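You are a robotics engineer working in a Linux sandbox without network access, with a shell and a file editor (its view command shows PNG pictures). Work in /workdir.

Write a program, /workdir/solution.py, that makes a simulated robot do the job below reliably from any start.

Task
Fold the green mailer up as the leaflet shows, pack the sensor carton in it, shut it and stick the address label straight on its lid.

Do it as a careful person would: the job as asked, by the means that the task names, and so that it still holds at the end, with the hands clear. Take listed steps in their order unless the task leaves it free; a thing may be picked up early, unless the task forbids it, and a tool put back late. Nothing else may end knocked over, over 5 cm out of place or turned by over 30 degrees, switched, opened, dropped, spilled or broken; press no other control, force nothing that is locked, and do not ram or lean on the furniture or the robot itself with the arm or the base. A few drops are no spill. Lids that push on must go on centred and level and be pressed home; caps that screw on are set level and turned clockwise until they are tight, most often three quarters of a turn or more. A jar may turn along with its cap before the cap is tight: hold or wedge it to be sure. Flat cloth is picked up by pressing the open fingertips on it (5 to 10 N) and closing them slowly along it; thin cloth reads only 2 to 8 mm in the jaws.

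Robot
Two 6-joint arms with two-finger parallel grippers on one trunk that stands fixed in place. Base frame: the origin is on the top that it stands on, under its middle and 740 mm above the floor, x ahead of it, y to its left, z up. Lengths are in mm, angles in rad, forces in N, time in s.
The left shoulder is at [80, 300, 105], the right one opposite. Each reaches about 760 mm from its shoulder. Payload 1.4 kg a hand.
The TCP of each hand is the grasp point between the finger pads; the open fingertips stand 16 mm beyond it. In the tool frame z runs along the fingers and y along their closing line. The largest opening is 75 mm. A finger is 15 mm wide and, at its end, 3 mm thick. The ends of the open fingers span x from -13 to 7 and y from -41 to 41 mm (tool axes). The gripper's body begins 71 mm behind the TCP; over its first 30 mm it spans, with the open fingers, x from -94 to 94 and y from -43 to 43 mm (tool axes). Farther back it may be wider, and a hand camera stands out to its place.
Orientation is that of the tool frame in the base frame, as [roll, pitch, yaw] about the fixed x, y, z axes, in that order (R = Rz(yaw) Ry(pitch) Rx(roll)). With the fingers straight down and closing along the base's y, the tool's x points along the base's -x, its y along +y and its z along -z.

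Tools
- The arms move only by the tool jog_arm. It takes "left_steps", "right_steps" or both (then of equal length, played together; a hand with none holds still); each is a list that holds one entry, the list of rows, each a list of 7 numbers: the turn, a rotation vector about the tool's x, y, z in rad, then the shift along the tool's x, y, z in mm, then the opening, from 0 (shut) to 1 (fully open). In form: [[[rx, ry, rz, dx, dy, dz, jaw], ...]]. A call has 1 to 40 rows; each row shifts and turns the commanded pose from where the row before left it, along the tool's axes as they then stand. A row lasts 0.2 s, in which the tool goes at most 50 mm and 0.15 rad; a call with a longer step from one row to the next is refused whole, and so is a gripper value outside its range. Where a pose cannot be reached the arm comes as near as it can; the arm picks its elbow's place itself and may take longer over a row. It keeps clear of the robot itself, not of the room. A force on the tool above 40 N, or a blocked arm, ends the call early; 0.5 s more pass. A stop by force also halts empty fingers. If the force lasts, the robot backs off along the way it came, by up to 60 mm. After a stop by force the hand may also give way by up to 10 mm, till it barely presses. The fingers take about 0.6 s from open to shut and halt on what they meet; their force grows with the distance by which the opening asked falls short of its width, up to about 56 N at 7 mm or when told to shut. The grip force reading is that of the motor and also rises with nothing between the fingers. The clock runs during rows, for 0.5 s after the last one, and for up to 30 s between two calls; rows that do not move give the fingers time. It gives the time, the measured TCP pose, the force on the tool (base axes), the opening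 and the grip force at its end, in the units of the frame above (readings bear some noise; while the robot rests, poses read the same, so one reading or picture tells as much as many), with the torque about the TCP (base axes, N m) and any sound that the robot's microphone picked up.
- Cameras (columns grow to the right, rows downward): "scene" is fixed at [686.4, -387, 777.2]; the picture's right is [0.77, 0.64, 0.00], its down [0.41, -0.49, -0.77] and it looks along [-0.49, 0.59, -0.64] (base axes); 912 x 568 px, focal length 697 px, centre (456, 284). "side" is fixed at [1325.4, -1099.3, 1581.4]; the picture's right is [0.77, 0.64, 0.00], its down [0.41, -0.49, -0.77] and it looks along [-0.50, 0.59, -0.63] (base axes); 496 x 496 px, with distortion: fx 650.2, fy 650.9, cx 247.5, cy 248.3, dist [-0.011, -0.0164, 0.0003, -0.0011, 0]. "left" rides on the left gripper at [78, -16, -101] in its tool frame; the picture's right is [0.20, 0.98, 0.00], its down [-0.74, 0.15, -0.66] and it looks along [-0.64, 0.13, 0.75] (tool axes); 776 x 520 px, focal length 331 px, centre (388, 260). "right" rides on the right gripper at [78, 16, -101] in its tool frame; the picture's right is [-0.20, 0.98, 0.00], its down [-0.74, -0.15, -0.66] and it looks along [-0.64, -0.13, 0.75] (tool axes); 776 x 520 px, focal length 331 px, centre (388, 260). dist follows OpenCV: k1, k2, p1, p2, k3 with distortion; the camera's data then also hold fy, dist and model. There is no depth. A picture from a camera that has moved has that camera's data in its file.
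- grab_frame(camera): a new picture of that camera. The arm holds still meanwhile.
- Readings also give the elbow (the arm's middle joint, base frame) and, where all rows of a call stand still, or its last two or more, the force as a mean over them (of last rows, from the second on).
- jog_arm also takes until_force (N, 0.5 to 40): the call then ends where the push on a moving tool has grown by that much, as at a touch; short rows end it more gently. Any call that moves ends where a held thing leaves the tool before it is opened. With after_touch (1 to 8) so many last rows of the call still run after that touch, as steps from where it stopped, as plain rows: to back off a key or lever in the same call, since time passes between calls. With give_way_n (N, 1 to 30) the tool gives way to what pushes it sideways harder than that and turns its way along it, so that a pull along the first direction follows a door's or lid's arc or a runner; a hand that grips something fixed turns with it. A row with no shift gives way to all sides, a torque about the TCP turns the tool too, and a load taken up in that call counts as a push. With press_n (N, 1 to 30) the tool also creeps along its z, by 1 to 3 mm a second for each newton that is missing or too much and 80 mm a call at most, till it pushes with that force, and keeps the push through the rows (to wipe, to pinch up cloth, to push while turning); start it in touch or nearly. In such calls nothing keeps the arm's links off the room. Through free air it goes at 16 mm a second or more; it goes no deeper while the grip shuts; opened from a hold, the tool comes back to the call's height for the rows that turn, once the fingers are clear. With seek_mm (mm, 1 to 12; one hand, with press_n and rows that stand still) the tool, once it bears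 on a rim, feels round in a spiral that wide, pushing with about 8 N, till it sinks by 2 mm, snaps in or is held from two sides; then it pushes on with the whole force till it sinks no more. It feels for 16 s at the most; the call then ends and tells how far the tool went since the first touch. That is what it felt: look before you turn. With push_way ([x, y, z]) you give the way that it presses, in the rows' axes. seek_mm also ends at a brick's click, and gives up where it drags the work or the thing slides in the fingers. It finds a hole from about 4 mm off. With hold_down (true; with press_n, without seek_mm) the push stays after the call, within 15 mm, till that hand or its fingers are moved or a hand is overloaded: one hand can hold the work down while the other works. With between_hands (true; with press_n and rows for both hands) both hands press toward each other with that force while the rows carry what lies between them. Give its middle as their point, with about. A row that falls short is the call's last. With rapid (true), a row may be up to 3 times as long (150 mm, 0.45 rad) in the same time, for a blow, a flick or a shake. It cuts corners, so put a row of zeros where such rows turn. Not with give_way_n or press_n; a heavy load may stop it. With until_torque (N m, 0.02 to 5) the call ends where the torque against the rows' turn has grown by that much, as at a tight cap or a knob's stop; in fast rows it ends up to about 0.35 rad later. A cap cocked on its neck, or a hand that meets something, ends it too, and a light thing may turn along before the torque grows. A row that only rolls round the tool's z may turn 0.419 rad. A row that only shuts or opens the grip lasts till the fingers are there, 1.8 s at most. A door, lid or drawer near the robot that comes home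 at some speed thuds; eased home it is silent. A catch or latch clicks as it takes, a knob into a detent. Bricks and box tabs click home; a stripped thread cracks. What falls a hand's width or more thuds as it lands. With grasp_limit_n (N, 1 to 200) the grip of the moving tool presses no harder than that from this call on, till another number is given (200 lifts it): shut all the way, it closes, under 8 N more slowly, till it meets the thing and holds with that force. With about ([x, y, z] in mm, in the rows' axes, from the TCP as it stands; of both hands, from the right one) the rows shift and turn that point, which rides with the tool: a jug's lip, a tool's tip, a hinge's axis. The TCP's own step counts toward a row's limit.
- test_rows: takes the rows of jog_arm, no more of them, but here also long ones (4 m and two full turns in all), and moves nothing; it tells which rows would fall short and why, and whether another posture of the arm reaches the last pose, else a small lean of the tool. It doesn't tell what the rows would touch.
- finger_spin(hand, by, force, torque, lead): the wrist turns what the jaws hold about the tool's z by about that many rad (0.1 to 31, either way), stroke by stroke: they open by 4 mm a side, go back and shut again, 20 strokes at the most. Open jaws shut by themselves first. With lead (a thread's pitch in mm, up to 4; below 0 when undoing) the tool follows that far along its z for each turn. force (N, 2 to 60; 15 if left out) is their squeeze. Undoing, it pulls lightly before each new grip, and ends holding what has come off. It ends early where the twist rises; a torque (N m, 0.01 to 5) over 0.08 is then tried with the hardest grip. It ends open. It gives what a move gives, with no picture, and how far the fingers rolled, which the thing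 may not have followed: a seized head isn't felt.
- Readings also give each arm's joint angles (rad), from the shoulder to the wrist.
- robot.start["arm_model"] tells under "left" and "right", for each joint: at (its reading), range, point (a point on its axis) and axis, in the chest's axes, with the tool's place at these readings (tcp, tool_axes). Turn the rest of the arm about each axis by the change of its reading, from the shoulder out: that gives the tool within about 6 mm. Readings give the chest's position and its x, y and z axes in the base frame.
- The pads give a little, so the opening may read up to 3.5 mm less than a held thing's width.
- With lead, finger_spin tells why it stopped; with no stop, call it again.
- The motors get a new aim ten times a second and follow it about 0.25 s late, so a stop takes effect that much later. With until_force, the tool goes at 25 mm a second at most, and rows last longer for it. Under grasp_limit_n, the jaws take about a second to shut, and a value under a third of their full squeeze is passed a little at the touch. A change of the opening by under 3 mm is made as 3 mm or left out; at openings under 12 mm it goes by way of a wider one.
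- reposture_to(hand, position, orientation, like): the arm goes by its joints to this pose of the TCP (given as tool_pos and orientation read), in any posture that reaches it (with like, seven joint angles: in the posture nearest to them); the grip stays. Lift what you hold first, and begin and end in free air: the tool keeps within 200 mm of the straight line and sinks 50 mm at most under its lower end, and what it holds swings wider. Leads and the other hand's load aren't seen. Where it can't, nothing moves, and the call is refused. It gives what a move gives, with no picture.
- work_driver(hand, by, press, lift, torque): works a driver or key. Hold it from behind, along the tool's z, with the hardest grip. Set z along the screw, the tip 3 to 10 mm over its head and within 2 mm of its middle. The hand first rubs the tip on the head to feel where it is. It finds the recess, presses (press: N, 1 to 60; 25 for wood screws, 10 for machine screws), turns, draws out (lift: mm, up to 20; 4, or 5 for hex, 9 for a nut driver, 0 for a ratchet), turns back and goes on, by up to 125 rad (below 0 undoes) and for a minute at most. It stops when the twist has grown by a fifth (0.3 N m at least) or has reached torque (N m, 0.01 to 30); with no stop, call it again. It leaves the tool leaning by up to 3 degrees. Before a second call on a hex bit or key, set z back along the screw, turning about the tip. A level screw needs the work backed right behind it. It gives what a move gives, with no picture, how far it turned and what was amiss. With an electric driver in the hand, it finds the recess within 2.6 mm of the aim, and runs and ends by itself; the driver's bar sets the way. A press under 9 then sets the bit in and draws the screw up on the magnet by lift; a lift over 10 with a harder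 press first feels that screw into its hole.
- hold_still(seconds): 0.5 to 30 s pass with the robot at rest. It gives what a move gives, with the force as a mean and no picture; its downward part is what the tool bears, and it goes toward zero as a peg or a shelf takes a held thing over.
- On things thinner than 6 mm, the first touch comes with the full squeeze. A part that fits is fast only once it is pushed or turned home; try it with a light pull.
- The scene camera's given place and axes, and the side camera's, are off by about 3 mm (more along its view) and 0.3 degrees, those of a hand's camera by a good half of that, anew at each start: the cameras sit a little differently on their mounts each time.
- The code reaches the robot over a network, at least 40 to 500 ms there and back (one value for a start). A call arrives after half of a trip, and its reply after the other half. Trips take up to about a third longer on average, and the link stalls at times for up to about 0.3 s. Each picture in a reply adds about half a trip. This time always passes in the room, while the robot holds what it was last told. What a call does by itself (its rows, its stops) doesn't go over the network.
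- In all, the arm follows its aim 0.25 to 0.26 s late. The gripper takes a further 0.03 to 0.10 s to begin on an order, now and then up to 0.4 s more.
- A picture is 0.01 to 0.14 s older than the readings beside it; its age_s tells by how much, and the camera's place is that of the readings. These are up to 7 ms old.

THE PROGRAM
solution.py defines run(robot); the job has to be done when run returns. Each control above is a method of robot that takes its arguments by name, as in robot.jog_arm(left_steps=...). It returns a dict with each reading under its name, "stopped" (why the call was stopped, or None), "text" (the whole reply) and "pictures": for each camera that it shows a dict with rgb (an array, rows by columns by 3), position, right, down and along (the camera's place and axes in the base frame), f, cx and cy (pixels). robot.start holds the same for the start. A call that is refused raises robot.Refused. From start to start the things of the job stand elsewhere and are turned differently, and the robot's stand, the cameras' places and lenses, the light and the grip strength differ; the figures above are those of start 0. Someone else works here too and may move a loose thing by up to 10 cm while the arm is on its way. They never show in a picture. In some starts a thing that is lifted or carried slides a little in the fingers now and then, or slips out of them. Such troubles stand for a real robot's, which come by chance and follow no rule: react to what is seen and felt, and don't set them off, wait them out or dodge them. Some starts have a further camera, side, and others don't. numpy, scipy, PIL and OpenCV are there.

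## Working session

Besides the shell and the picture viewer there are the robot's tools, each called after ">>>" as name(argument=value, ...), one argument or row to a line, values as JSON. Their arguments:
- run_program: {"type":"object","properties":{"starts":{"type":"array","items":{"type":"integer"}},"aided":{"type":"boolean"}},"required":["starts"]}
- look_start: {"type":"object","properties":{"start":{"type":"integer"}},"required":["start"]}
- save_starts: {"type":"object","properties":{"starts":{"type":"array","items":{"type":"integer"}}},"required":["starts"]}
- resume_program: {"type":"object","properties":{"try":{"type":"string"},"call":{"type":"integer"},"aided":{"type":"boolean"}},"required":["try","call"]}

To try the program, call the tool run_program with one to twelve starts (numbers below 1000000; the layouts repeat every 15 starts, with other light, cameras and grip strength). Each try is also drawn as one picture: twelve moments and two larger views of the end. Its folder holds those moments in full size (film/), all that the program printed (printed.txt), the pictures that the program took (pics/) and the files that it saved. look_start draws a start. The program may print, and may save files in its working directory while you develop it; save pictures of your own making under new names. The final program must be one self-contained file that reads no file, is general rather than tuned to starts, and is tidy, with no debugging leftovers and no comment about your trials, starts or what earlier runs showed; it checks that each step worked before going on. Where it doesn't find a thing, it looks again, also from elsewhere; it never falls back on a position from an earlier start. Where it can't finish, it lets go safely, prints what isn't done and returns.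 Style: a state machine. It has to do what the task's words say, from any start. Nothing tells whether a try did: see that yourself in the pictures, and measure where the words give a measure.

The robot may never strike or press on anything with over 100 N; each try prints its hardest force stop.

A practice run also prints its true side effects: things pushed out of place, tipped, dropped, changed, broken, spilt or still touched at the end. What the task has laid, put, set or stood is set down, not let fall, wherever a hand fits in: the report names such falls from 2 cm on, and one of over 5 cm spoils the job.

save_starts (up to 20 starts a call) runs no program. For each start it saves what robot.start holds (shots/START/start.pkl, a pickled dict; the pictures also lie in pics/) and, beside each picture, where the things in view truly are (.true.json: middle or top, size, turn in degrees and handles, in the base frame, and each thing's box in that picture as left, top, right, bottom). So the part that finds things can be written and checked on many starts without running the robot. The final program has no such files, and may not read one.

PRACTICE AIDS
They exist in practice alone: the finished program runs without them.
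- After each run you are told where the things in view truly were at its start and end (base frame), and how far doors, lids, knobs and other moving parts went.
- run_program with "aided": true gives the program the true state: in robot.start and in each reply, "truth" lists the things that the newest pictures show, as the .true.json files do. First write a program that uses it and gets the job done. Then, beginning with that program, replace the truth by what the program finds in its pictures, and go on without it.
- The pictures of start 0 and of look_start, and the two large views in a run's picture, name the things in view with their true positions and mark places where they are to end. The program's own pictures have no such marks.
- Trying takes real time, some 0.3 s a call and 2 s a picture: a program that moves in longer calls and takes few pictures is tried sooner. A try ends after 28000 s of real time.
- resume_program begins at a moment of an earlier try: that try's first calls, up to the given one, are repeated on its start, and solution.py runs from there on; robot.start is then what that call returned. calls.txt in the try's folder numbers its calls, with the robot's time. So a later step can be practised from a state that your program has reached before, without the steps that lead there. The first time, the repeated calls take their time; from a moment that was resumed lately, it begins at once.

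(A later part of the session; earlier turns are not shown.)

```bash
cd /workdir; sed -n 1011,1490p solution.py
```

```text
            return result

        def drawn_back(q):
            pose = self.arm.pose(q)
            shifts = [-pose[:3, 2] * 45, 45 * Z, 80 * Z - pose[:3, 2] * 40, -pose[:3, 2] * 110,
                      90 * Y, -90 * Y, -70 * X]
            ends = [self.arm.solve(frame(shift) @ pose) for shift in shifts]
            return [[q]] + [[q, end] for end in ends if self.arm.margin(end) > 0.03 and clear_up_to(q, end, 0.02)[1]]

        if clear_up_to(start, goal)[1]:
            return [goal]
        trees = [drawn_back(start), drawn_back(goal)]
        for first, second in sorted(product(*trees), key=lambda pair: len(pair[0] + pair[1])):
            if clear_up_to(first[-1], second[-1])[1]:
                return shortened(first + second[::-1])
        random = np.random.default_rng(0)
        low, high = self.arm.limits[:, 0] + (0.08, 0.08, 0.3, 0.08, 0.08, 0.08), self.arm.limits[:, 1] - 0.08
        for attempt in range(250):
            centre = start + (goal - start) * random.random()
            aim = np.clip(centre + random.standard_normal(6) * (50 + attempt) / reach, low, high)
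            ways = []
            for tree in trees if attempt % 2 else trees[::-1]:
                way = tree[length(np.array([way[-1] for way in tree]), aim).argmin()]
                aim, arrived = clear_up_to(way[-1], aim)
                if aim is way[-1]:
                    break
                tree.append(way + [aim])
                ways.append(tree[-1])
            if len(ways) == 2 and arrived:
                first, second = ways if attempt % 2 else ways[::-1]
                return shortened(first + second[-2::-1])
        if wanted > 5:
            return self.route(start, goal, gap, wanted / 2.2)
        raise Failed("found no free way for the %s arm" % self.hand)


AMPLE = 14.0  # mm of room, beyond which more is no better
BERTHS = (5, 25, 40, 60)  # mm kept from the other arm; the next is tried when the robot wants more


def opposite(hand):
    return RIGHT if hand == LEFT else LEFT


PARKING = {hand: frame((165, y, 180), attitude(vec(0.1, y / 1900, -1), vec(-1, -y / 250, 0)))
           for hand, y in ((LEFT, 525), (RIGHT, -525))}


class Cell:
    """The robot, moved by true poses, and what is known of the things around it."""

    def __init__(self, robot):
        self.robot, self.readings, self.clicks = robot, robot.start, 0
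        self.troubles = Failed, robot.Refused, np.linalg.LinAlgError
        self.arms = {hand: Arm(robot.start, hand) for hand in HANDS}
        self.tracker = Tracker(self.arms)
        self.aim = {hand: read_pose(robot.start, hand) for hand in HANDS}
        self.opening = {hand: self.gap(hand) for hand in HANDS}
        self.berth, self.whim, self.random = BERTHS[0], 0.0, np.random.default_rng(0)
        self.correction = {hand: np.zeros(3) for hand in HANDS}
        self.table_edge, self.floor = np.inf, LABEL_HEIGHT
        self.things, self.holding, self.adrift = {}, {}, set()
        self.parking = {hand: self.arms[hand].solve(PARKING[hand]) for hand in HANDS}

    def take_in(self, readings):
        self.readings = readings
        self.clicks += readings["text"].count("click")

    def joints(self, hand):
        return read_joints(self.readings, hand)

    def pose(self, hand):
        return self.tracker.true_pose(self.readings, hand)

    def gap(self, hand):
        return self.readings[hand + "_finger_gap"]

    def where(self, hand):
        return self.joints(hand), self.gap(hand)

    def planned_joints(self, hand, step):
        return self.arms[hand].solve(frame(-self.tracker[hand, "stand"]) @ step.pose) - self.tracker[hand, "zero"]

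    def reach(self, hand, pose):
        """The joint readings that bring the tool to a pose, or near enough."""
        q = np.clip(self.tracker.joints_for(hand, pose), *self.arms[hand].limits.T)
        if np.abs((self.tracker.true_chain(hand, q)[0] - pose)[:3] * (100, 100, 100, 1)).max() > 15:
            raise Failed("the %s arm can't reach a pose" % hand)
        return q

    def rate(self, hand, steps, floor=0.0):
        """The least room (about mm) that these steps (with no hand named: pairs of steps) leave,
        to things, to the robot and to the joints' stops."""
        checked, worst = [], np.inf
        for hand, step in product([hand], steps) if hand else (item for pair in steps for item in pair.items()):
            q = self.planned_joints(hand, step)
            worst = min(worst, np.degrees(self.arms[hand].margin(q)) - 3)
            if worst < floor:
                return -np.inf
            checked.append((hand, q, step))
        for hand, q, step in checked[::-2] + checked[-2::-2]:
            other = step.beside and (self.planned_joints(opposite(hand), step.beside), step.beside.gap)
            _, rest, robot = Obstacles(self, hand, step.frames, other, step.touch).clearances(q, step.gap)
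            worst = min(worst, max(rest + 2, (rest + 8) / 6), robot)
            if worst < floor:
                return -np.inf
        return worst

    def choose(self, what, steps_of, options):
        """The best of options (bonus, hand, details), by the room that `steps_of(*details)` leave plus bonus.

        Up to `whim` is added by chance, so that a plan that keeps failing is not chosen for ever.
        """
        options = [(bonus + self.whim * self.random.random(), hand, details) for bonus, hand, details in options]
        for least in (0.0, -1.5):
            best, bar = None, -np.inf
            for bonus, hand, details in sorted(options, key=lambda option: -option[0]):
                if AMPLE + bonus > bar:
                    score = bonus + min(AMPLE, self.rate(hand, steps_of(*details), max(least, bar - bonus)))
                    if score > bar:
                        best, bar = (hand, details), score
            if best:
                return best
        raise Failed("found no room to " + what)

    def aims(self, hand, steps):
        """The poses to command for these steps: soft joints need a lead to exert a force."""
        arm, result = self.arms[hand], []
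        for step in steps:
            q = self.reach(hand, frame(self.correction[hand]) @ step.pose)
            lead = arm.jacobian(q)[1].T @ step.wrench() / 1000 / SERVO_STIFFNESS
            result.append((arm.pose(np.clip(q + lead, *(arm.limits + (0.01, -0.01)).T)), step.gap))
        return result

    def as_rows(self, hand, aims):
        moves = [inv(before) @ pose for (before, _), (pose, _) in zip([(self.aim[hand], 0), *aims], aims)]
        return {hand + "_steps": [[np.r_[logv(move[:3, :3]), move[:3, 3], np.clip(gap / 75, 0, 1)].tolist()
                                   for move, (_, gap) in zip(moves, aims)]]}

    def passes(self, hand, aims):
        """Ask the robot whether it would let the hand go through these aims beside the other arm."""
        if opposite(hand) not in self.holding and self.parked(opposite(hand)):
            return True
        rows = self.as_rows(hand, aims[::-1 - len(aims) // 40][::-1])
        return "other arm" not in self.robot.test_rows(**rows)["text"]

    def jog(self, **call):
        """False if the call was stopped or broken off."""
        try:
            self.take_in(self.robot.jog_arm(**call))
            return not self.readings["stopped"]
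        except self.robot.Refused:
            self.wait(0.5)
            return False

    def play(self, aims, pace, turn=0.14, **options):
        """Run through the aims of one hand or both, by at most `pace` mm a row. False if it was stopped."""
        rows, last = {hand: [] for hand in aims}, {hand: (self.aim[hand], self.opening[hand]) for hand in aims}
        for index in range(max(map(len, aims.values()))):
            goals = {hand: way[min(index, len(way) - 1)] for hand, way in aims.items()}
            moves = [inv(last[hand][0]) @ goal[0] for hand, goal in goals.items()]
            count = int(max(max(np.linalg.norm(M[:3, 3]) / pace, np.linalg.norm(logv(M[:3, :3])) / turn)
                            for M in moves)) + 1
            for hand, (pose, gap) in goals.items():
                before = last[hand][1] if min(last[hand][1], gap) > 12 else gap
                rows[hand] += [(blend(last[hand][0], pose, t), before * (1 - t) + gap * t)
                               for t in np.arange(1, count + 1) / count]
            last = goals
        for first in range(0, len(rows[hand]), 40):
            call = {}
            for hand in aims:
                part = rows[hand][first:first + 40]
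                call.update(self.as_rows(hand, part))
                self.aim[hand], self.opening[hand] = part[-1]
            ended = self.jog(**call, **options)
            astray = {hand: self.aim[hand] for hand in HANDS
                      if not ended or hand + " hand out of reach" in self.readings["text"]}
            for hand in astray:
                self.aim[hand] = read_pose(self.readings, hand)
                self.adrift.add(hand)
            for hand in set(astray) & set(self.holding) - set(aims):  # a stop slackens the holding hand too
                self.play({hand: [(astray[hand], self.opening[hand])]}, 10)
            if astray:
                return False
        return True

    def anchor(self, hand):
        """After a stop the robot's aim is known only roughly: set it anew, in free air."""
        aim = self.aim[hand]
        if hand in self.adrift or np.linalg.norm((aim - read_pose(self.readings, hand))[:3, 3]) > 22:
            self.take_in(self.robot.reposture_to(
                hand=hand, position=aim[:3, 3].tolist(), like=self.readings[hand + "_joint angles"],
                orientation=Rotation.from_matrix(aim[:3, :3]).as_euler("xyz").tolist()))
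            self.adrift.discard(hand)

    def move(self, hand, steps, pace=15, **options):
        return self.play({hand: self.aims(hand, steps)}, pace, **options)

    def height_over(self, hand, step):
        return apply(self.pose(hand), TIP)[2] - apply(step.pose, TIP)[2]

    def trim(self, hand, step, axes=np.eye(3), times=2):
        """Correct this and the following commands by what the fingertips miss of a step, along the given axes.
        False if that was stopped."""
        for _ in range(times):
            miss = axes.T @ axes @ (apply(step.pose, TIP) - apply(self.pose(hand), TIP))
            if np.linalg.norm(miss) < 1.2:
                break
            miss *= min(1, 15 / np.linalg.norm(miss))
            self.correction[hand] += miss
            if not self.play({hand: [(frame(miss) @ self.aim[hand], self.opening[hand])]}, 10):
                return False
        return True

    def bear(self, hand, force):
        """Make the fingertips exert a further force where they are."""
        arm = self.arms[hand]
        q = arm.solve(self.aim[hand])
        lead = arm.jacobian(q)[1].T @ Step(self.aim[hand], force=force).wrench() / 1000 / SERVO_STIFFNESS
        self.play({hand: [(arm.pose(q + lead), self.opening[hand])]}, 10)

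    def hold_down(self, hand, force, gap):
        """Press down until released; the fingers then open to `gap`."""
        self.holding[hand] = self.aim[hand], gap
        self.bear(hand, -force * Z)

    def release(self):
        while self.holding:
            hand, (unloaded, gap) = self.holding.popitem()
            self.play({hand: [(unloaded, self.opening[hand])]}, 10)
            self.draw_off(hand, gap, 45)

    def draw_off(self, hand, gap, distance, rise=0):
        """Open the fingers where they are and draw them back."""
        self.opening[hand], aim = gap, self.aim[hand]
        self.play({hand: [(aim, gap)] * 3 + [(frame(rise * Z) @ aim @ frame(-distance * Z), gap)]}, 15)

    def set_gap(self, hand, gap, **options):
        self.opening[hand] = gap
        return self.play({hand: [(self.aim[hand], gap)]}, 1, **options)

    def way_to(self, hand, pose, gap):
        """Aims that lead through free air to a pose. The fingers keep their opening till they are well away."""
        arm, start, goal = self.arms[hand], self.joints(hand), self.reach(hand, pose)
        obstacles = Obstacles(self, hand, other=self.where(opposite(hand)))
        for wanted in (18, 28, 40):
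            way, aims = [start] + obstacles.route(start, goal, max(gap, self.gap(hand)), wanted), []
            for a, b in zip(way, way[1:]):
                count = int(np.abs((b - a) * (1.2, 1.2, 1, 1, 1, 1)).max() / 0.11) + 1
                aims += [(arm.pose(a + (b - a) * t), gap) for t in np.arange(1, count + 1) / count]
            near = [np.linalg.norm((pose - self.aim[hand])[:3, 3]) < 80 for pose, _ in aims[:-1]] + [False]
            aims = [(pose, self.opening[hand]) for pose, _ in aims[:near.index(False)]] + aims[near.index(False):]
            if self.passes(hand, aims):
                return aims
        raise Crowded("the %s arm can't get past the other one" % hand)

    def travel(self, hand, pose, gap=0.0):
        """Go to a pose; where the robot falls short on the way, go on from there."""
        for _ in range(3):
            aims = self.way_to(hand, pose, gap)
            self.correction[hand][:] = 0
            if self.play({hand: aims}, 48, 0.148):
                return self.anchor(hand)
            if self.readings["stopped"]:
                break
        raise Failed("the %s arm did not get through" % hand)

    def parked(self, hand):
        return np.abs(self.joints(hand) - self.parking[hand]).max() < 0.15

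    def park(self, hand):
        if hand not in self.holding and not self.parked(hand):
            self.travel(hand, PARKING[hand])

    def wait(self, seconds):
        self.take_in(self.robot.hold_still(seconds=seconds))


# ---------------------------------------------------------------- working the card

LID_BACK = 8  # degrees by which the lid is kept leaning back
GRIP = 48    # N
EAR_STAGES = (-25, 0, 35, 70, 105, 145)
WORKER = {1: RIGHT, -1: LEFT}
WINGS = {hand: ("wing", side) for side, hand in WORKER.items()}
LOCKED = {"outer": 90, "top": 86, "inner": 94, "front ear": 90, "back ear": 90}
SPRUNG = {"outer": 52, "top": 50, "inner": 60, "front ear": 86, "back ear": 85}
KEEPS = 0.6  # share of a fold that stays after it has been held for some seconds


@lru_cache(maxsize=500)
def frames_at(x, y, yaw, *angles):
    return panel_frames(frame((x, y, 0), rot(Z, yaw)), dict(zip(CREASES, angles)))


class Folder(Cell):
    """Ways to watch the mailer, and to lift, grip, drag and fold its panels."""

    def __init__(self, robot):
        super().__init__(robot)
        self.views, self.riders = [], {}

    def posed(self, folds=(), place=None):
        """The panels' frames with some creases, or the mailer's place, changed."""
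        folds = dict(folds)
        return frames_at(*(self.tracker["base"] if place is None else place),
                         *(folds.get(name, self.tracker.angle(name)) for name in CREASES))

    def expect(self, folds=(), sigma=6.0, shift=3.0, place=None):
        """Tell the tracker what a move should have done."""
        for name, angle in dict(folds).items():
            if name not in self.tracker.fixed:
                self.tracker.reset(name, angle, sigma)
        if place is not None:
            self.tracker["base"][:] = place
        self.tracker.loosen("base", [shift, shift, shift / 2])

    def view(self, camera, covering=()):
        picture = self.robot.grab_frame(camera=camera)["pictures"][camera]
        riders = [apply(self.tracker.base(), corners) for corners in self.riders.values()]
        return self.tracker.prepare(View(camera, picture, self.readings), [*self.things.values(), *riders, *covering])

    def look(self, *hands, covering=()):
        """Bring the tracker up to date with the scene camera and these hands' cameras."""
        self.views = [self.view(camera, covering) for camera in (*hands, "scene")]
        if not self.tracker.update(self.views):
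            raise Failed("lost sight of the mailer")

    def viewpoints(self, hand, target, distances, steepness, room=30, most_tilt=50):
        """Up to 40 poses from which a hand's camera looks down at a point, with joint angles and way of looking."""
        random, obstacles = np.random.default_rng(0), Obstacles(self, hand, other=self.where(opposite(hand)))
        side, found = 1 if hand == LEFT else -1, []
        eye, gaze = vec(78, -16 * side, -101), unit((-0.35, 0.07 * side, 0.93))
        for first, tilt, second in random.random((4000, 3)) * (360, most_tilt, 360):
            R = rot(Z, first) @ rot(Y, 180 + tilt) @ rot(Z, second)
            if -(R @ gaze)[2] > sin(steepness) and len(found) < 40:
                pose = placed(target - R @ gaze * random.uniform(*distances), R, eye)
                q = self.arms[hand].solve(pose)
                if self.arms[hand].margin(q) > 0.15 and obstacles.room(q, 0) > room:
                    found.append((pose, q, R @ gaze))
        return found

    def calibrate(self, hand, count):
        """Look at the mailer from several sides, so that the tracker learns the arm's errors. Gives the views."""
        self.park(opposite(hand))
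        poses, used = self.viewpoints(hand, apply(self.tracker.base(), -15 * X), (210, 310), 38), [self.joints(hand)]
        views = []
        for index in range(count if poses else 0):
            gaps = [min(np.linalg.norm((q - old) * (1, 1, 1, 1, 1, 0.6)) for old in used) for _, q, _ in poses]
            pose, q, _ = poses[np.argmax(gaps) if index else np.argmin(gaps)]
            used.append(q)
            self.travel(hand, pose)
            self.look(hand)
            views.append(self.views[0])
        return views

    def view_from_above(self, point, distances=(230, 300)):
        """Pictures of a point by the nearer hand, from a new side: one, or none if it can't get there."""
        hand = LEFT if point[1] > 0 else RIGHT
        self.park(opposite(hand))
        poses = [(np.abs(q - self.joints(hand)).max(), pose)
                 for pose, q, _ in self.viewpoints(hand, point, distances, 65)]
        if not poses:
            return []
        self.travel(hand, min(poses, key=lambda entry: (entry[0] < 0.3, entry[0]))[1])
        return [self.view(hand)]

    def seek(self, what, finder, views):
        """A thing's place and the view that shows it: one of these, else by following hints and searching the table."""
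        spots, hints = list(cuboid((130, 300), range(-520, 521, 260), [40])), []
        spots.sort(key=lambda spot: np.linalg.norm(spot - self.tracker.base()[:3, 3]))
        while spots:
            for view in views:
                self.tracker.hide_robot(view)
                place, sure = finder(view)
                if sure:
                    return place, view
                if place is not None and sum(np.linalg.norm(place[:2] - hint) < 80 for hint in hints) < 3:
                    hints.append(place[:2])
                    spots.insert(0, vec(*place[:2], 40))
            views = self.view_from_above(spots.pop(0))
        raise Failed("did not find " + what)

    def arrive(self, hand, steps):
        first, planned = next(iter(steps)), self.tracker["base"].copy()
        self.travel(hand, first.pose, first.gap)
        self.look(hand)
        if np.abs((self.tracker["base"] - planned) * (1, 1, 2)).max() > 16:
            raise Failed("the mailer is not where it was")

    def approach(self, what, steps_of, options):
        """Choose a plan for one hand, go to its first step and look from there."""
        try:
            for self.berth in BERTHS:
                hand, details = self.choose(what, steps_of, options)
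                self.park(opposite(hand))
                with suppress(Crowded):
                    self.arrive(hand, steps_of(*details))
                    if self.passes(hand, self.aims(hand, [step for step in steps_of(*details) if not step.beside])):
                        return hand, details
            raise Failed("found no room between the arms to " + what)
        finally:
            self.berth = BERTHS[0]

    def press_steps(self, spot, heading, pitch, roll):
        """The shut fingers come down on a spot of the base."""
        base = self.tracker.base()
        R = base[:3, :3] @ aimed(heading, pitch, roll)
        down = placed(apply(base, (*spot, CARD + 3 * cos(pitch))), R, TIP)
        return [Step(frame(20 * Z - R[:, 2] * 25) @ down), Step(frame(4 * Z) @ down),
                *[Step(frame(-2 * Z) @ down, force=-2 * Z)] * 3, Step(down, force=-7 * Z)]

    def pin_down(self, hand):
        """Hold the base down with a fingertip, clear of the back wall's way up; the front wall may give a little."""
        side, front = 1 if hand == LEFT else -1, self.tracker.angle("front") - 12
        stages = [self.posed({"front": front}), self.posed({"front": front, "back": 90, "lid": 0})]

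        def steps_of(*aim):
            above, *_, down = self.press_steps(*aim)
            return [above] + [Step(down.pose, frames=frames, touch=["base"]) for frames in stages]

        options = [(-u / 10, hand, ((u, -side * v), side * heading, pitch, side * roll)) for u, v, heading, pitch, roll
                   in product((15, 27), (30, 55), (130, 150, 170), (60, 70, 80), (135, 180, -135))]
        _, aim = self.approach("hold the base down", steps_of, options)
        self.move(hand, self.press_steps(*aim)[:-1], 10)
        self.hold_down(hand, 22, 0)
        self.expect(shift=2)

    def slide(self, shift):
        """Draw the flat blank along the table under a fingertip."""
        def steps_of(*aim):
            steps = self.press_steps((-35, 0), *aim)
            return steps + [Step(frame(shift * t) @ steps[-1].pose, force=4 * unit(shift) - 8 * Z)
                            for t in (0, 0.65, 1.3)]

        options = [(pitch / 10, hand, (heading, pitch, roll))
                   for hand, heading, pitch, roll in product(HANDS, (0, 90, -90), (90, 70, 50), (0, 180))]
        hand, details = self.approach("slide the blank", steps_of, options)
        self.move(hand, steps_of(*details), 10)
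        pose = self.pose(hand)
        self.move(hand, [Step(pose), Step(frame(20 * Z - pose[:3, 2] * 25) @ pose)], 12)
        self.expect(shift=5 + 0.25 * np.linalg.norm(shift), place=self.tracker["base"] + 0.9 * shift)
        self.look(hand)

    # The front wall is first lifted where it juts over the table's edge: one fingertip presses behind
    # its crease, the other takes its cut edge, and the hand swings about the first.

    def pinch_steps(self, across, swing, flip):
        panel, frames = PANELS["front"], self.posed()
        outward, axis = (frames["base"][:3, :3] @ v for v in (panel.outward, panel.axis))
        R = attitude(-Z, flip * axis)
        side = np.sign(R[:, 1] @ outward)
        edge = apply(frames["front"], (HALF_DEPTH + WALL, across, CARD / 2))
        behind = min(22.0, 68 - WALL * cos(self.tracker.angle("front")))
        press = apply(frames["base"], (HALF_DEPTH - behind, across, CARD))
        dip = min(0.0, edge[2] - 13.5)

        def step(height, gap, force, turned):
            inner = TIP - side * (gap / 2 + 1.5) * Y
            pose = placed(press - outward * 1.5 + height * Z, rot(axis, turned) @ R, inner)
            return Step(pose, gap, -force * Z, inner, axis * 3 * (turned - dip), frames, ["front"])

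        return [step(40 + edge[2], 75, 0, dip), step(5, 75, 0, dip), step(-2, 75, 2, dip), step(0, 75, 18, dip)] + [
            step(0, 67 - 12 * t * t, 18 + 4 * t, dip + (swing - dip) * t) for t in np.linspace(0, 1, 8)] + [
            step(45, 75, 0, swing)]

    def overhang(self, across):
        return apply(self.tracker.base(), (HALF_DEPTH + WALL, across, 0))[0] - self.table_edge

    def pinch_up(self, places):
        options = [(swing / 2, hand, (across, swing, flip))
                   for swing, hand, across, flip in product((45, 38, 31, 24), HANDS, places, SIDES)]
        hand, details = self.approach("lift the front wall", self.pinch_steps, options)
        steps = self.pinch_steps(*details)
        for step in steps[4:-1]:
            step.gap = 0
        self.move(hand, steps[:2], 20)
        self.trim(hand, steps[1], np.eye(3)[:2], 1)
        outward = self.tracker.base()[:3, 0]
        for _ in range(3):
```

```bash
cd /workdir; sed -n 1491,1910p solution.py
```

```text
            self.move(hand, steps[1:2] + steps[2:3] * 3 + steps[3:4], 6)
            miss = outward @ apply(steps[3].pose - self.pose(hand), TIP)
            if abs(miss) < 3.5:
                break
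            self.move(hand, steps[1:2], 6)
            self.correction[hand] += outward * miss
        self.move(hand, steps[4:5] * 3, 20, grasp_limit_n=9)
        self.move(hand, steps[5:-1], 10, turn=0.06)
        self.wait(4)
        self.move(hand, [Step(steps[-2].pose, 75)], 20)
        self.move(hand, steps[-1:], 20)
        rest = self.tracker.angle("front")
        self.expect({"front": max(rest, 0.5 * rest + 0.8 * details[1])}, 10, 6)
        self.look(hand)

    # A raised panel is gripped by its faces; the fingers may come steeper than it stands.

    def grip_step(self, name, grip, frames, gap=0.0, back=0.0, **load):
        spot, lean, flip = grip
        panel = PANELS[name]
        along, closing = panel.axis * sin(lean) - panel.outward * cos(lean), flip * Z
        R = np.array([cross(closing, along), closing, along]).T
        pose = frames[name] @ placed(vec(*spot, CARD / 2) + panel.outward * back, R, TIP)
        return Step(pose, gap, frames=frames, touch=[name], **load)

    def grip_depth(self, name, grip):
        return PANELS[name].length - PANELS[name].outward @ (vec(*grip[0], 0) - PANELS[name].crease)

    def scoop_steps(self, name, grip, steep):
        """From clear of the panel's edge to round it, with open fingers that stand at the angle `steep`."""
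        depth, spot = self.grip_depth(name, grip), (*grip[0], CARD / 2)
        frames, final = self.posed(), self.posed({name: steep})
        span = depth * sin(steep - self.tracker.angle(name))
        for back in (depth + 12, 0):
            step = self.grip_step(name, grip, final, span + CARD + 22, back)
            step.pose[:3, 3] += apply(frames[name], spot) - apply(final[name], spot) - final[name][:3, 2] * span / 2
            step.frames = frames
            yield step

    def scoop(self, hand, name, grip, steep):
        """The fingers wedge the panel lightly, then bend it to their own angle as they shut."""
        steps = list(self.scoop_steps(name, grip, steep))
        self.move(hand, steps[:1])
        self.trim(hand, steps[0], times=1)
        self.move(hand, steps[1:], 12)
        if steep - self.tracker.angle(name) > 15:
            self.set_gap(hand, 0, grasp_limit_n=8)
        self.move(hand, [self.grip_step(name, grip, self.posed({name: steep}))], 4, grasp_limit_n=GRIP)
        if self.gap(hand) > 3.5:
            self.set_gap(hand, 0)
        if not 1 < self.gap(hand) < 6:
            self.let_go(hand, name, grip)
            raise Failed("the fingers missed a panel")
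        self.expect({name: steep}, 3, 4)

    def let_go(self, hand, name, grip):
        self.draw_off(hand, 24, (self.grip_depth(name, grip) + 16) / cos(grip[1]))

    def drag_way(self, goal):
        """Places that lead the mailer to the goal, turning it clockwise, clear of the other things."""
        start = self.tracker["base"].copy()
        outline = apply(inv(self.tracker.base()), np.vstack([apply(T, PANELS[name].cloud[::4])
                                                             for name, T in self.posed({"front": 90}).items()]))
        feet = [BALL * 55 + foot for foot in (0, *(arm.points[1] for arm in self.arms.values()))]
        things = cKDTree(np.vstack([*self.things.values(), *feet])[:, :2])
        turn = goal[2] - start[2]
        count = int(max(abs(turn) / 14, np.linalg.norm(goal[:2] - start[:2]) / 30)) + 1
        way = [start]
        for left in range(count, 0, -1):
            plain = way[-1] + (goal - way[-1]) / left
            turned = (outline @ rot(Z, plain[2]).T)[:, :2]

            def cost(place):
                room = things.query(turned + place[:2], distance_upper_bound=60)[0].min()
                return (np.linalg.norm(place - plain) + 4 * max(0, 30 - room)
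                        + 4 * max(0, place[0] + turned[:, 0].mean() - self.table_edge + 35))

            way.append(min(plain + cuboid(range(-30, 31, 10), range(-30, 31, 10), [0]), key=cost)
                       if left > 1 else goal)
        return way

    def front_grips(self, depth):
        return [((HALF_DEPTH + WALL - depth, v), lean, flip)
                for v, lean, flip in product((0, -30, 30, -55, 55), range(-40, 41, 10), SIDES)]

    def drag(self, goal):
        """Grip the front wall and take the mailer toward the goal, as far as one grip allows."""
        way, rest = self.drag_way(goal), self.tracker.angle("front")
        upright = max(rest, 88)
        stages = [self.posed({"front": upright}, place) for place in way]
        settled = max(rest, 0.52 * upright)

        def leaving(grip, end):
            for back in (0, 0, 38):
                step = self.grip_step("front", grip, stages[end], 24 + 0.6 * (upright - settled), back)
                step.pose[:3, 3] -= stages[end]["front"][:3, 2] * (step.gap - 20) / 2
                yield step

        def steps_of(grip, steep, end):
            yield from self.scoop_steps("front", grip, steep)
            yield from leaving(grip, end)
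            yield from (self.grip_step("front", grip, frames) for frames in stages[end::-2])

        options = [(3 * end - extra / 8, hand, (grip, rest + extra, end)) for end, extra, hand, grip
                   in product(range(len(way) - 1, 0, -2), (0, 20, 34, 47), HANDS, self.front_grips(28))
                   if rest + extra <= max(rest, 85)]
        hand, (grip, steep, end) = self.approach("drag the mailer", steps_of, options)
        self.scoop(hand, "front", grip, steep)
        raising = [self.posed({"front": angle}) for angle in np.linspace(steep, upright, 4)[1:]]
        self.move(hand, [self.grip_step("front", grip, frames, force=-Z) for frames in raising + stages[1:end + 1]], 16)
        self.trim(hand, self.grip_step("front", grip, stages[end]), np.eye(3)[:2], 1)
        self.move(hand, list(leaving(grip, end)))
        self.expect({"front": settled}, 6, 8, way[end])
        self.look(hand)

    def station(self, y):
        """A place of the mailer at the table's edge, its front toward the robot."""
        return vec(max(self.table_edge - 62, min(300, self.table_edge - 45)), y, -180)

    def aside(self, side, more=0):
        """The station for work on one side: the nearer the table's edge, the farther from the working arm."""
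        return vec(self.table_edge - 62, side * (50 + more + 2 * max(0, 380 - self.table_edge)), -180)

    def stands_at(self, place, tolerances):
        return (np.abs(self.tracker["base"] - place) < tolerances).all()

    def release(self):
        if self.holding:
            super().release()
            self.expect({"front": min(80, self.tracker.angle("front"))}, 5, 4)

    def take(self, hand, place):
        """Grip the front wall, bring the mailer to a place and hold it down there."""
        self.release()
        rest, side = self.tracker.angle("front"), 1 if hand == RIGHT else -1
        start = self.tracker["base"].copy()
        stages = [self.posed({"front": 89}, start + (place - start) * t) for t in np.linspace(0, 1, 5)]

        def steps_of(grip):
            return [*self.scoop_steps("front", grip, rest),
                    *(self.grip_step("front", grip, frames) for frames in stages[::2])]

        options = [(lean + v / 2, hand, (((HALF_DEPTH + WALL - 17, side * v), side * lean, -side),))
                   for lean, v in product((30, 37, 44), (38, 46))]
        _, (grip,) = self.approach("take the mailer", steps_of, options)
        self.scoop(hand, "front", grip, rest)
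        self.move(hand, [self.grip_step("front", grip, frames, force=-Z) for frames in stages], 16)
        self.trim(hand, self.grip_step("front", grip, stages[-1]), np.eye(3)[:2], 1)
        self.hold_down(hand, 16, 24)
        self.expect({"front": 89}, 3, 6, place)

    def carry_to(self, place):
        """Slide the mailer to a place with the hand that holds it, and let go."""
        for hand in HANDS:
            self.park(hand)
        (hand, (unloaded, gap)), before = self.holding.popitem(), self.tracker.base()
        self.expect(shift=5, place=place)
        self.play({hand: [(unloaded, 0), (self.tracker.base() @ inv(before) @ unloaded, 0)]}, 12)
        self.draw_off(hand, gap, 45)
        self.look(hand)

    def fold_front(self, top, place):
        """Bend the front wall over to `top`, and take the mailer to a place on the way back."""
        rest, start = self.tracker.angle("front"), self.tracker["base"].copy()
        settled = max(rest, KEEPS * top)

        def sweep(grip, angles, moved=0.0):
            return [self.grip_step("front", grip, self.posed({"front": angle}, start + (place - start) * moved),
                                   force=-4 * Z) for angle in angles]

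        def steps_of(grip, steep):
            yield from self.scoop_steps("front", grip, steep)
            yield from sweep(grip, (100, top)) + sweep(grip, [settled], 1)

        options = [(-extra / 8, hand, (grip, rest + extra))
                   for extra, hand, grip in product((0, 12, 24), HANDS, self.front_grips(28))]
        hand, (grip, steep) = self.approach("fold the front wall", steps_of, options)
        self.scoop(hand, "front", grip, steep)
        self.move(hand, sweep(grip, np.linspace(steep, top, 8)[1:]))
        self.wait(9)
        placed_there = self.grip_step("front", grip, self.posed({"front": settled}, place))
        self.move(hand, sweep(grip, np.linspace(top, settled, 6)[1:]) + [placed_there])
        self.trim(hand, placed_there, np.eye(3)[:2], 1)
        self.expect({"front": settled}, 4, 6, place)
        self.let_go(hand, "front", grip)
        self.look(hand)

    # The back wall is folded by a wing of the lid: up and past plumb while the other hand holds the mailer,
    # then on while the hand itself pushes the crease onto the table.

    def back_step(self, wing, grip, back, bend, push=0.0, moment=0.0):
        """`push` (N) is downward, `moment` (N mm) is the one that the back wall's crease resists with."""
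        frames = self.posed({"back": back, "lid": -LID_BACK * min(1, back / 60), wing: bend})
        forward = (moment / WALL + push * cos(back)) / max(sin(back), 0.5)
        step = self.grip_step(wing, grip, frames, force=forward * frames["base"][:3, 0] - push * Z)
        step.point = apply(inv(step.pose), apply(frames["lid"], (-115, wing[1] * 30, 0)))
        step.touch += ["lid"]
        return step

    def wing_grips(self, hand, leans):
        side = WINGS[hand][1]
        return [((-180, side * 103), side * lean, flip) for lean, flip in product(leans, SIDES)]

    def raise_back(self, hand, top):
        rest, wing = self.tracker.angle("back"), WINGS[hand]

        def raising(grip, bend, last, count):
            return [self.back_step(wing, grip, rest + (top - rest) * t, bend + (last - bend) * t, 0, 200 * t)
                    for t in np.linspace(0, 1, count)]

        def steps_of(grip, bend, last):
            return [*self.scoop_steps(wing, grip, bend), *raising(grip, bend, last, 4),
                    self.back_step(wing, grip, KEEPS * top, last)]

        options = [(-(bend + last) / 4, hand, (grip, bend, last)) for grip, bend, last
                   in product(self.wing_grips(hand, (-30, -15, 0, 15, 30)), (15, 25, 35, 45), (0, 15, 30))
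                   if last <= bend]
        _, (grip, bend, last) = self.approach("raise the back wall", steps_of, options)
        self.scoop(hand, wing, grip, bend)
        self.move(hand, raising(grip, bend, last, 10)[1:])
        self.wait(6)
        self.move(hand, [self.back_step(wing, grip, back, last) for back in np.linspace(top, KEEPS * top, 5)[1:]])
        self.expect({"back": KEEPS * top, "lid": 0, wing: last}, 6, 3)
        self.let_go(hand, wing, grip)
        self.expect({wing: max(0, 0.5 * bend - 8)}, 6, 1)
        self.look(hand)

    def fold_back(self, hand, top):
        """Stand the back wall plumb, after bending it on to `top` if that is more."""
        rest, wing, held = self.tracker.angle("back"), WINGS[hand], min(top, 112)

        def steps_of(grip, bend, last):
            steps = [*self.scoop_steps(wing, grip, bend), self.back_step(wing, grip, held, bend),
                     self.back_step(wing, grip, top, last)]
            steps[-1].beside = Step(PARKING[opposite(hand)]) if top > held else None
            return steps

        def step(back, slack):
            moment = max(0, 32 + 2 * back - slack)
            push = min(np.interp(back, (70, 112, 125), (3, 8, 12)), max(4, moment / WALL / max(0.01, -cos(back))))
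            return self.back_step(wing, grip, back, np.interp(back, (held, 160), (bend, last)), push, moment)

        grips = self.wing_grips(hand, (-60, -45, -30, -15, 15, 22, 30, 45, 60))
        options = [(-(bend - last) / 6, hand, (grip, bend + self.tracker.angle(wing), last))
                   for grip, bend, last in product(grips, (0, 12, 24), (0, -24, -36))]
        _, (grip, bend, last) = self.approach("fold the back wall", steps_of, options)
        self.scoop(hand, wing, grip, bend)
        self.move(hand, [step(back, 0 if top > held else 90) for back in np.linspace(rest, held, 8)[1:]])
        if top > held:
            self.expect({"back": held, "lid": -LID_BACK, wing: bend}, 6, 2)
            self.release()
            self.park(opposite(hand))
            self.move(hand, [step(back, 0) for back in np.linspace(held, top, 6)[1:]])
            if not self.trim(hand, step(top, 0), np.eye(3)[2:]):  # a stop slackens the arm
                self.correction[hand] *= 0.6
                if not self.move(hand, [step(top, 0)], 8):
                    self.correction[hand][:] = 0
                    self.move(hand, [step(top, 0)], 8)
            self.wait(12)
            self.correction[hand][:] = 0
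            self.move(hand, [step(back, 3.5 * (top - back)) for back in np.linspace(top, 94, 7)[1:]])
        self.move(hand, [self.back_step(wing, grip, 94, 0, 0, 80)])
        self.trim(hand, self.back_step(wing, grip, 94, 0))
        self.wait(3)
        self.expect({"back": 87, "lid": 0, wing: 0}, 6, 6)
        self.let_go(hand, wing, grip)
        self.look(hand)

    # An ear is swept round by the shut fingers.

    def touching(self, name, spot, R, frames):
        """The pose at which the shut fingers just touch the outside of a panel, their tip by `spot`."""
        pose = placed(apply(frames[name], (*spot, 0)), R, TIP)
        fingers = np.vstack([part.cloud for part in self.arms[LEFT].hand_parts(0)[:2]])
        local = apply(inv(frames[name]) @ pose, fingers)
        depth = local[PANELS[name].depth_inside(local[:, :2]) > -2, 2].max()
        return frame(-frames[name][:3, 2] * depth) @ pose

    def ear_steps(self, name, top, aims, height, count=5):
        """`aims` are the fingers' heading (from straight inward to the back), pitch and roll at EAR_STAGES."""
        panel, rest = PANELS[name], self.tracker.angle(name)
        side, spot = name[1], (np.sign(panel.corners[0, 0]) * (HALF_DEPTH + height), name[1] * 127)
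        steps = []
        for angle in [rest - 25, *np.linspace(rest, top, count)]:
            heading, pitch, roll = (np.interp(angle, EAR_STAGES, values) for values in aims)
            R = self.tracker.base()[:3, :3] @ aimed(-side * (90 + heading), pitch, side * roll)
            frames = self.posed({name: angle})
            push = max(0, panel.stiffness * min(angle - rest, 0.42 * angle + 7) / 38)
            steps.append(Step(self.touching(name, spot, R, frames), force=push * frames[name][:3, 2],
                              frames=self.posed({name: max(angle, rest)}), touch=[name]))
        pose = steps[0].pose
        return [Step(frame(-pose[:3, 2] * 35) @ pose)] + steps

    def fold_ear(self, name, top):
        hand, rest = WORKER[name[1]], self.tracker.angle(name)
        if name[0] == "back ear":
            aims = [(vec(10, 35, 60, 78, 82, 92) + turn, vec(45, 38, 43, 44, 42, 36) + tilt,
                     vec(-60, -85, -120, -145, -158, -180) + roll)
                    for turn, tilt, roll in product((0, -10, -20), (0, -5, 6), (0, -12, 12))]
        else:
            aims = [np.outer(aim, np.ones(6)) for aim in product((10, -5, -20), (35, 50, 65), (0, 90, -90, 180))]
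        options = [(-height / 2, hand, (top, aim, height)) for aim, height in product(aims, (14, 20, 26))]
        hand, details = self.approach("fold an ear", partial(self.ear_steps, name), options)
        steps = self.ear_steps(name, *details, 12)
        self.move(hand, steps, 12)
        self.trim(hand, steps[-1])
        self.wait(7)
        self.expect({name: max(rest, 0.57 * top)}, 6, 2)
        self.tracker.loosen(name[0][:-4], 7 if name[0] == "back ear" else 1)
        self.correction[hand][:] = 0
        self.move(hand, self.ear_steps(name, *details)[::-1], 15)
        self.look(hand)

    # A side flap lies flat. Tipping the mailer onto it by the front wall starts its crease.

    def tipped(self, side, angle):
        base = self.tracker.base() @ turn_about(vec(0, side * HALF_WIDTH, 0), X, -side * angle)
        angles = {name: self.tracker.angle(name) for name in CREASES}
        return panel_frames(base, {**angles, "front": 88, ("outer", side): max(angle, angles["outer", side])})

    def tip_over(self, side, top):
        self.release()
        rest = self.tracker.angle("front")

        def tipping(grip, angles):
            for angle in angles:
                frames = self.tipped(side, angle)
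                step = self.grip_step("front", grip, frames, force=-5 * Z * min(1, angle / 15))
                step.point = apply(inv(step.pose), apply(frames["outer", side], (50, side * 135, 0)))
                yield step

        def steps_of(grip):
            return [*self.scoop_steps("front", grip, rest), *tipping(grip, (0, top / 2, top))]

        options = [(side * grip[0][1] / 8, hand, (grip,)) for hand, grip in product(HANDS, self.front_grips(26))]
        hand, (grip,) = self.approach("tip the mailer", steps_of, options)
        self.scoop(hand, "front", grip, rest)
        self.move(hand, list(tipping(grip, np.linspace(0, top, 7))))
        self.wait(5)
        self.move(hand, list(tipping(grip, np.linspace(top, 0, 7))))
        self.expect({"front": 85, ("outer", side): 0.5 * top}, 7, 8)
        self.let_go(hand, "front", grip)
        self.look(hand)

    # The side is rolled up by the open hand: the upper fingertip leads the inner wall up, over and down
    # into the mailer, and the lower one comes to bear on the outer wall.

    def roll_step(self, side, hold, outer, curl, reach, pitch, gap, push):
        """The upper fingertip is on the inner wall, `reach` from its crease, and pushes it with `push` N."""
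        along, first, last, flip = hold
        lean = np.interp(outer + curl, (45, 125), (first, last))
        frames = self.posed({("outer", side): outer, ("top", side): curl, ("inner", side): curl, "lid": -LID_BACK})
        fingers = vec(0, -side * cos(pitch), -sin(pitch)) * cos(lean) - X * sin(lean)
        closing = flip * vec(0, -side * sin(pitch), cos(pitch))
        R = self.tracker.base()[:3, :3] @ np.array([cross(closing, fingers), closing, fingers]).T
        upper = TIP + flip * Y * (gap / 2 + np.interp(curl, (20, 60), (3, 0)))
        wall = frames["inner", side]
        pose = placed(apply(wall, (along, side * (153 + reach), -7 * sin(lean))), R, upper)
        touch = [(name, side) for name in ("outer", "top", "inner")]
        return Step(pose, gap, push * wall[:3, 2], upper, frames=frames, touch=touch)

    def roll_steps(self, side, hold, low, depth=45):
        rest, outward = self.tracker.angle(("outer", side)), self.tracker.base()[:3, 1] * side
        step = partial(self.roll_step, side, hold)
        if self.tracker.angle(("inner", side)) < 25:
            first = step(rest, 0, 42, low, 14, 0)
            under = frame(-9 * Z) @ first.pose
            lifting = [Step(frame(34 * outward) @ under, 14), Step(under, 14, touch=first.touch), first,
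                       step(max(rest, 45), 3, 40, low, 20, 1.5), step(68, 8, 38, low, 45, 2),
                       step(90, 14, 37, low + 4, 66, 3), step(90, 30, 36, 48, 66, 4)]
        else:  # a side that has sprung back is curled: the lower fingertip stands it up
            first = step(90, 30, 54, 38, 75, 0)
            lifting = [Step(frame(55 * outward - 8 * Z) @ first.pose, 75, touch=first.touch), first]
        return lifting + [step(90, 45, 34, 58, 56, 4), step(90, 60, 32, 70, 42, 3), step(90, 72, 33, 82, 32, 2),
                          step(90, 80, depth, 90, 29, 0)]

    def click_home(self, hand, squeeze):
        """A hard grip takes the tabs across the base to their slots; they sink in as a light one strokes down."""
        self.set_gap(hand, 0, grasp_limit_n=200)
        if self.readings[hand + "_gripper_force"] < 35:
            self.set_gap(hand, 0)
        unloaded = self.aim[hand]
        if self.gap(hand) < 13:
            self.set_gap(hand, 0, grasp_limit_n=squeeze)
            self.bear(hand, -(3 + squeeze) * Z)
            self.play({hand: [(frame((3 - apply(self.pose(hand), TIP)[2]) * Z) @ self.aim[hand], 0)]}, 2)
            self.play({hand: [(frame((self.pose(hand) - unloaded)[2, 3] * Z) @ unloaded, 0)]}, 8)
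        self.draw_off(hand, 29, 0)

    def roll_side(self, side):
        hand, clicks = WORKER[side], self.clicks + 2
        options = [(-abs(last - first) / 8 - low / 6, hand, ((along, first, last, flip), low))
                   for (along, last), first, flip, low
                   in product(((27, 13), (22, 20), (17, 28)), (-10, 0, 10, 20), SIDES, (25, 35, 45))]
        hand, details = self.approach("roll up a side", partial(self.roll_steps, side), options)
        self.move(hand, self.roll_steps(side, *details), 8)
        for depth, squeeze in ((45, 4), (28, 4), (49, 9), (24, 14)):
            if self.clicks < clicks:
                step = self.roll_steps(side, *details, depth)[-1]
                self.move(hand, [step], 8)
                self.trim(hand, step)
                self.wait(2)
                self.click_home(hand, squeeze)
        self.draw_off(hand, 24, 75)
        self.play({hand: [(frame(self.tracker.base()[:3, 1] * side * 80) @ self.aim[hand], 24)]}, 20)
        locked, sprung = ({(name, side): angle for name, angle in state.items()} for state in (LOCKED, SPRUNG))
        self.expect(locked, 3, 3)
        if self.clicks >= clicks or self.tracker.beats([self.view(hand), self.view("scene")], sprung):
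            self.tracker.fixed |= set(locked)
            self.look(hand)
        else:
            self.expect(sprung, 7, 0)
            raise Failed("the tabs of a side did not go home")


# ---------------------------------------------------------------- packing and shutting

STOP = 27     # degrees: the lid, when a half-bent wing stands on its side wall
FOLDED = 150  # degrees: the tuck flap, pinched onto the lid
LEAN = 45     # degrees between the fingers and the wing that they lead down
```

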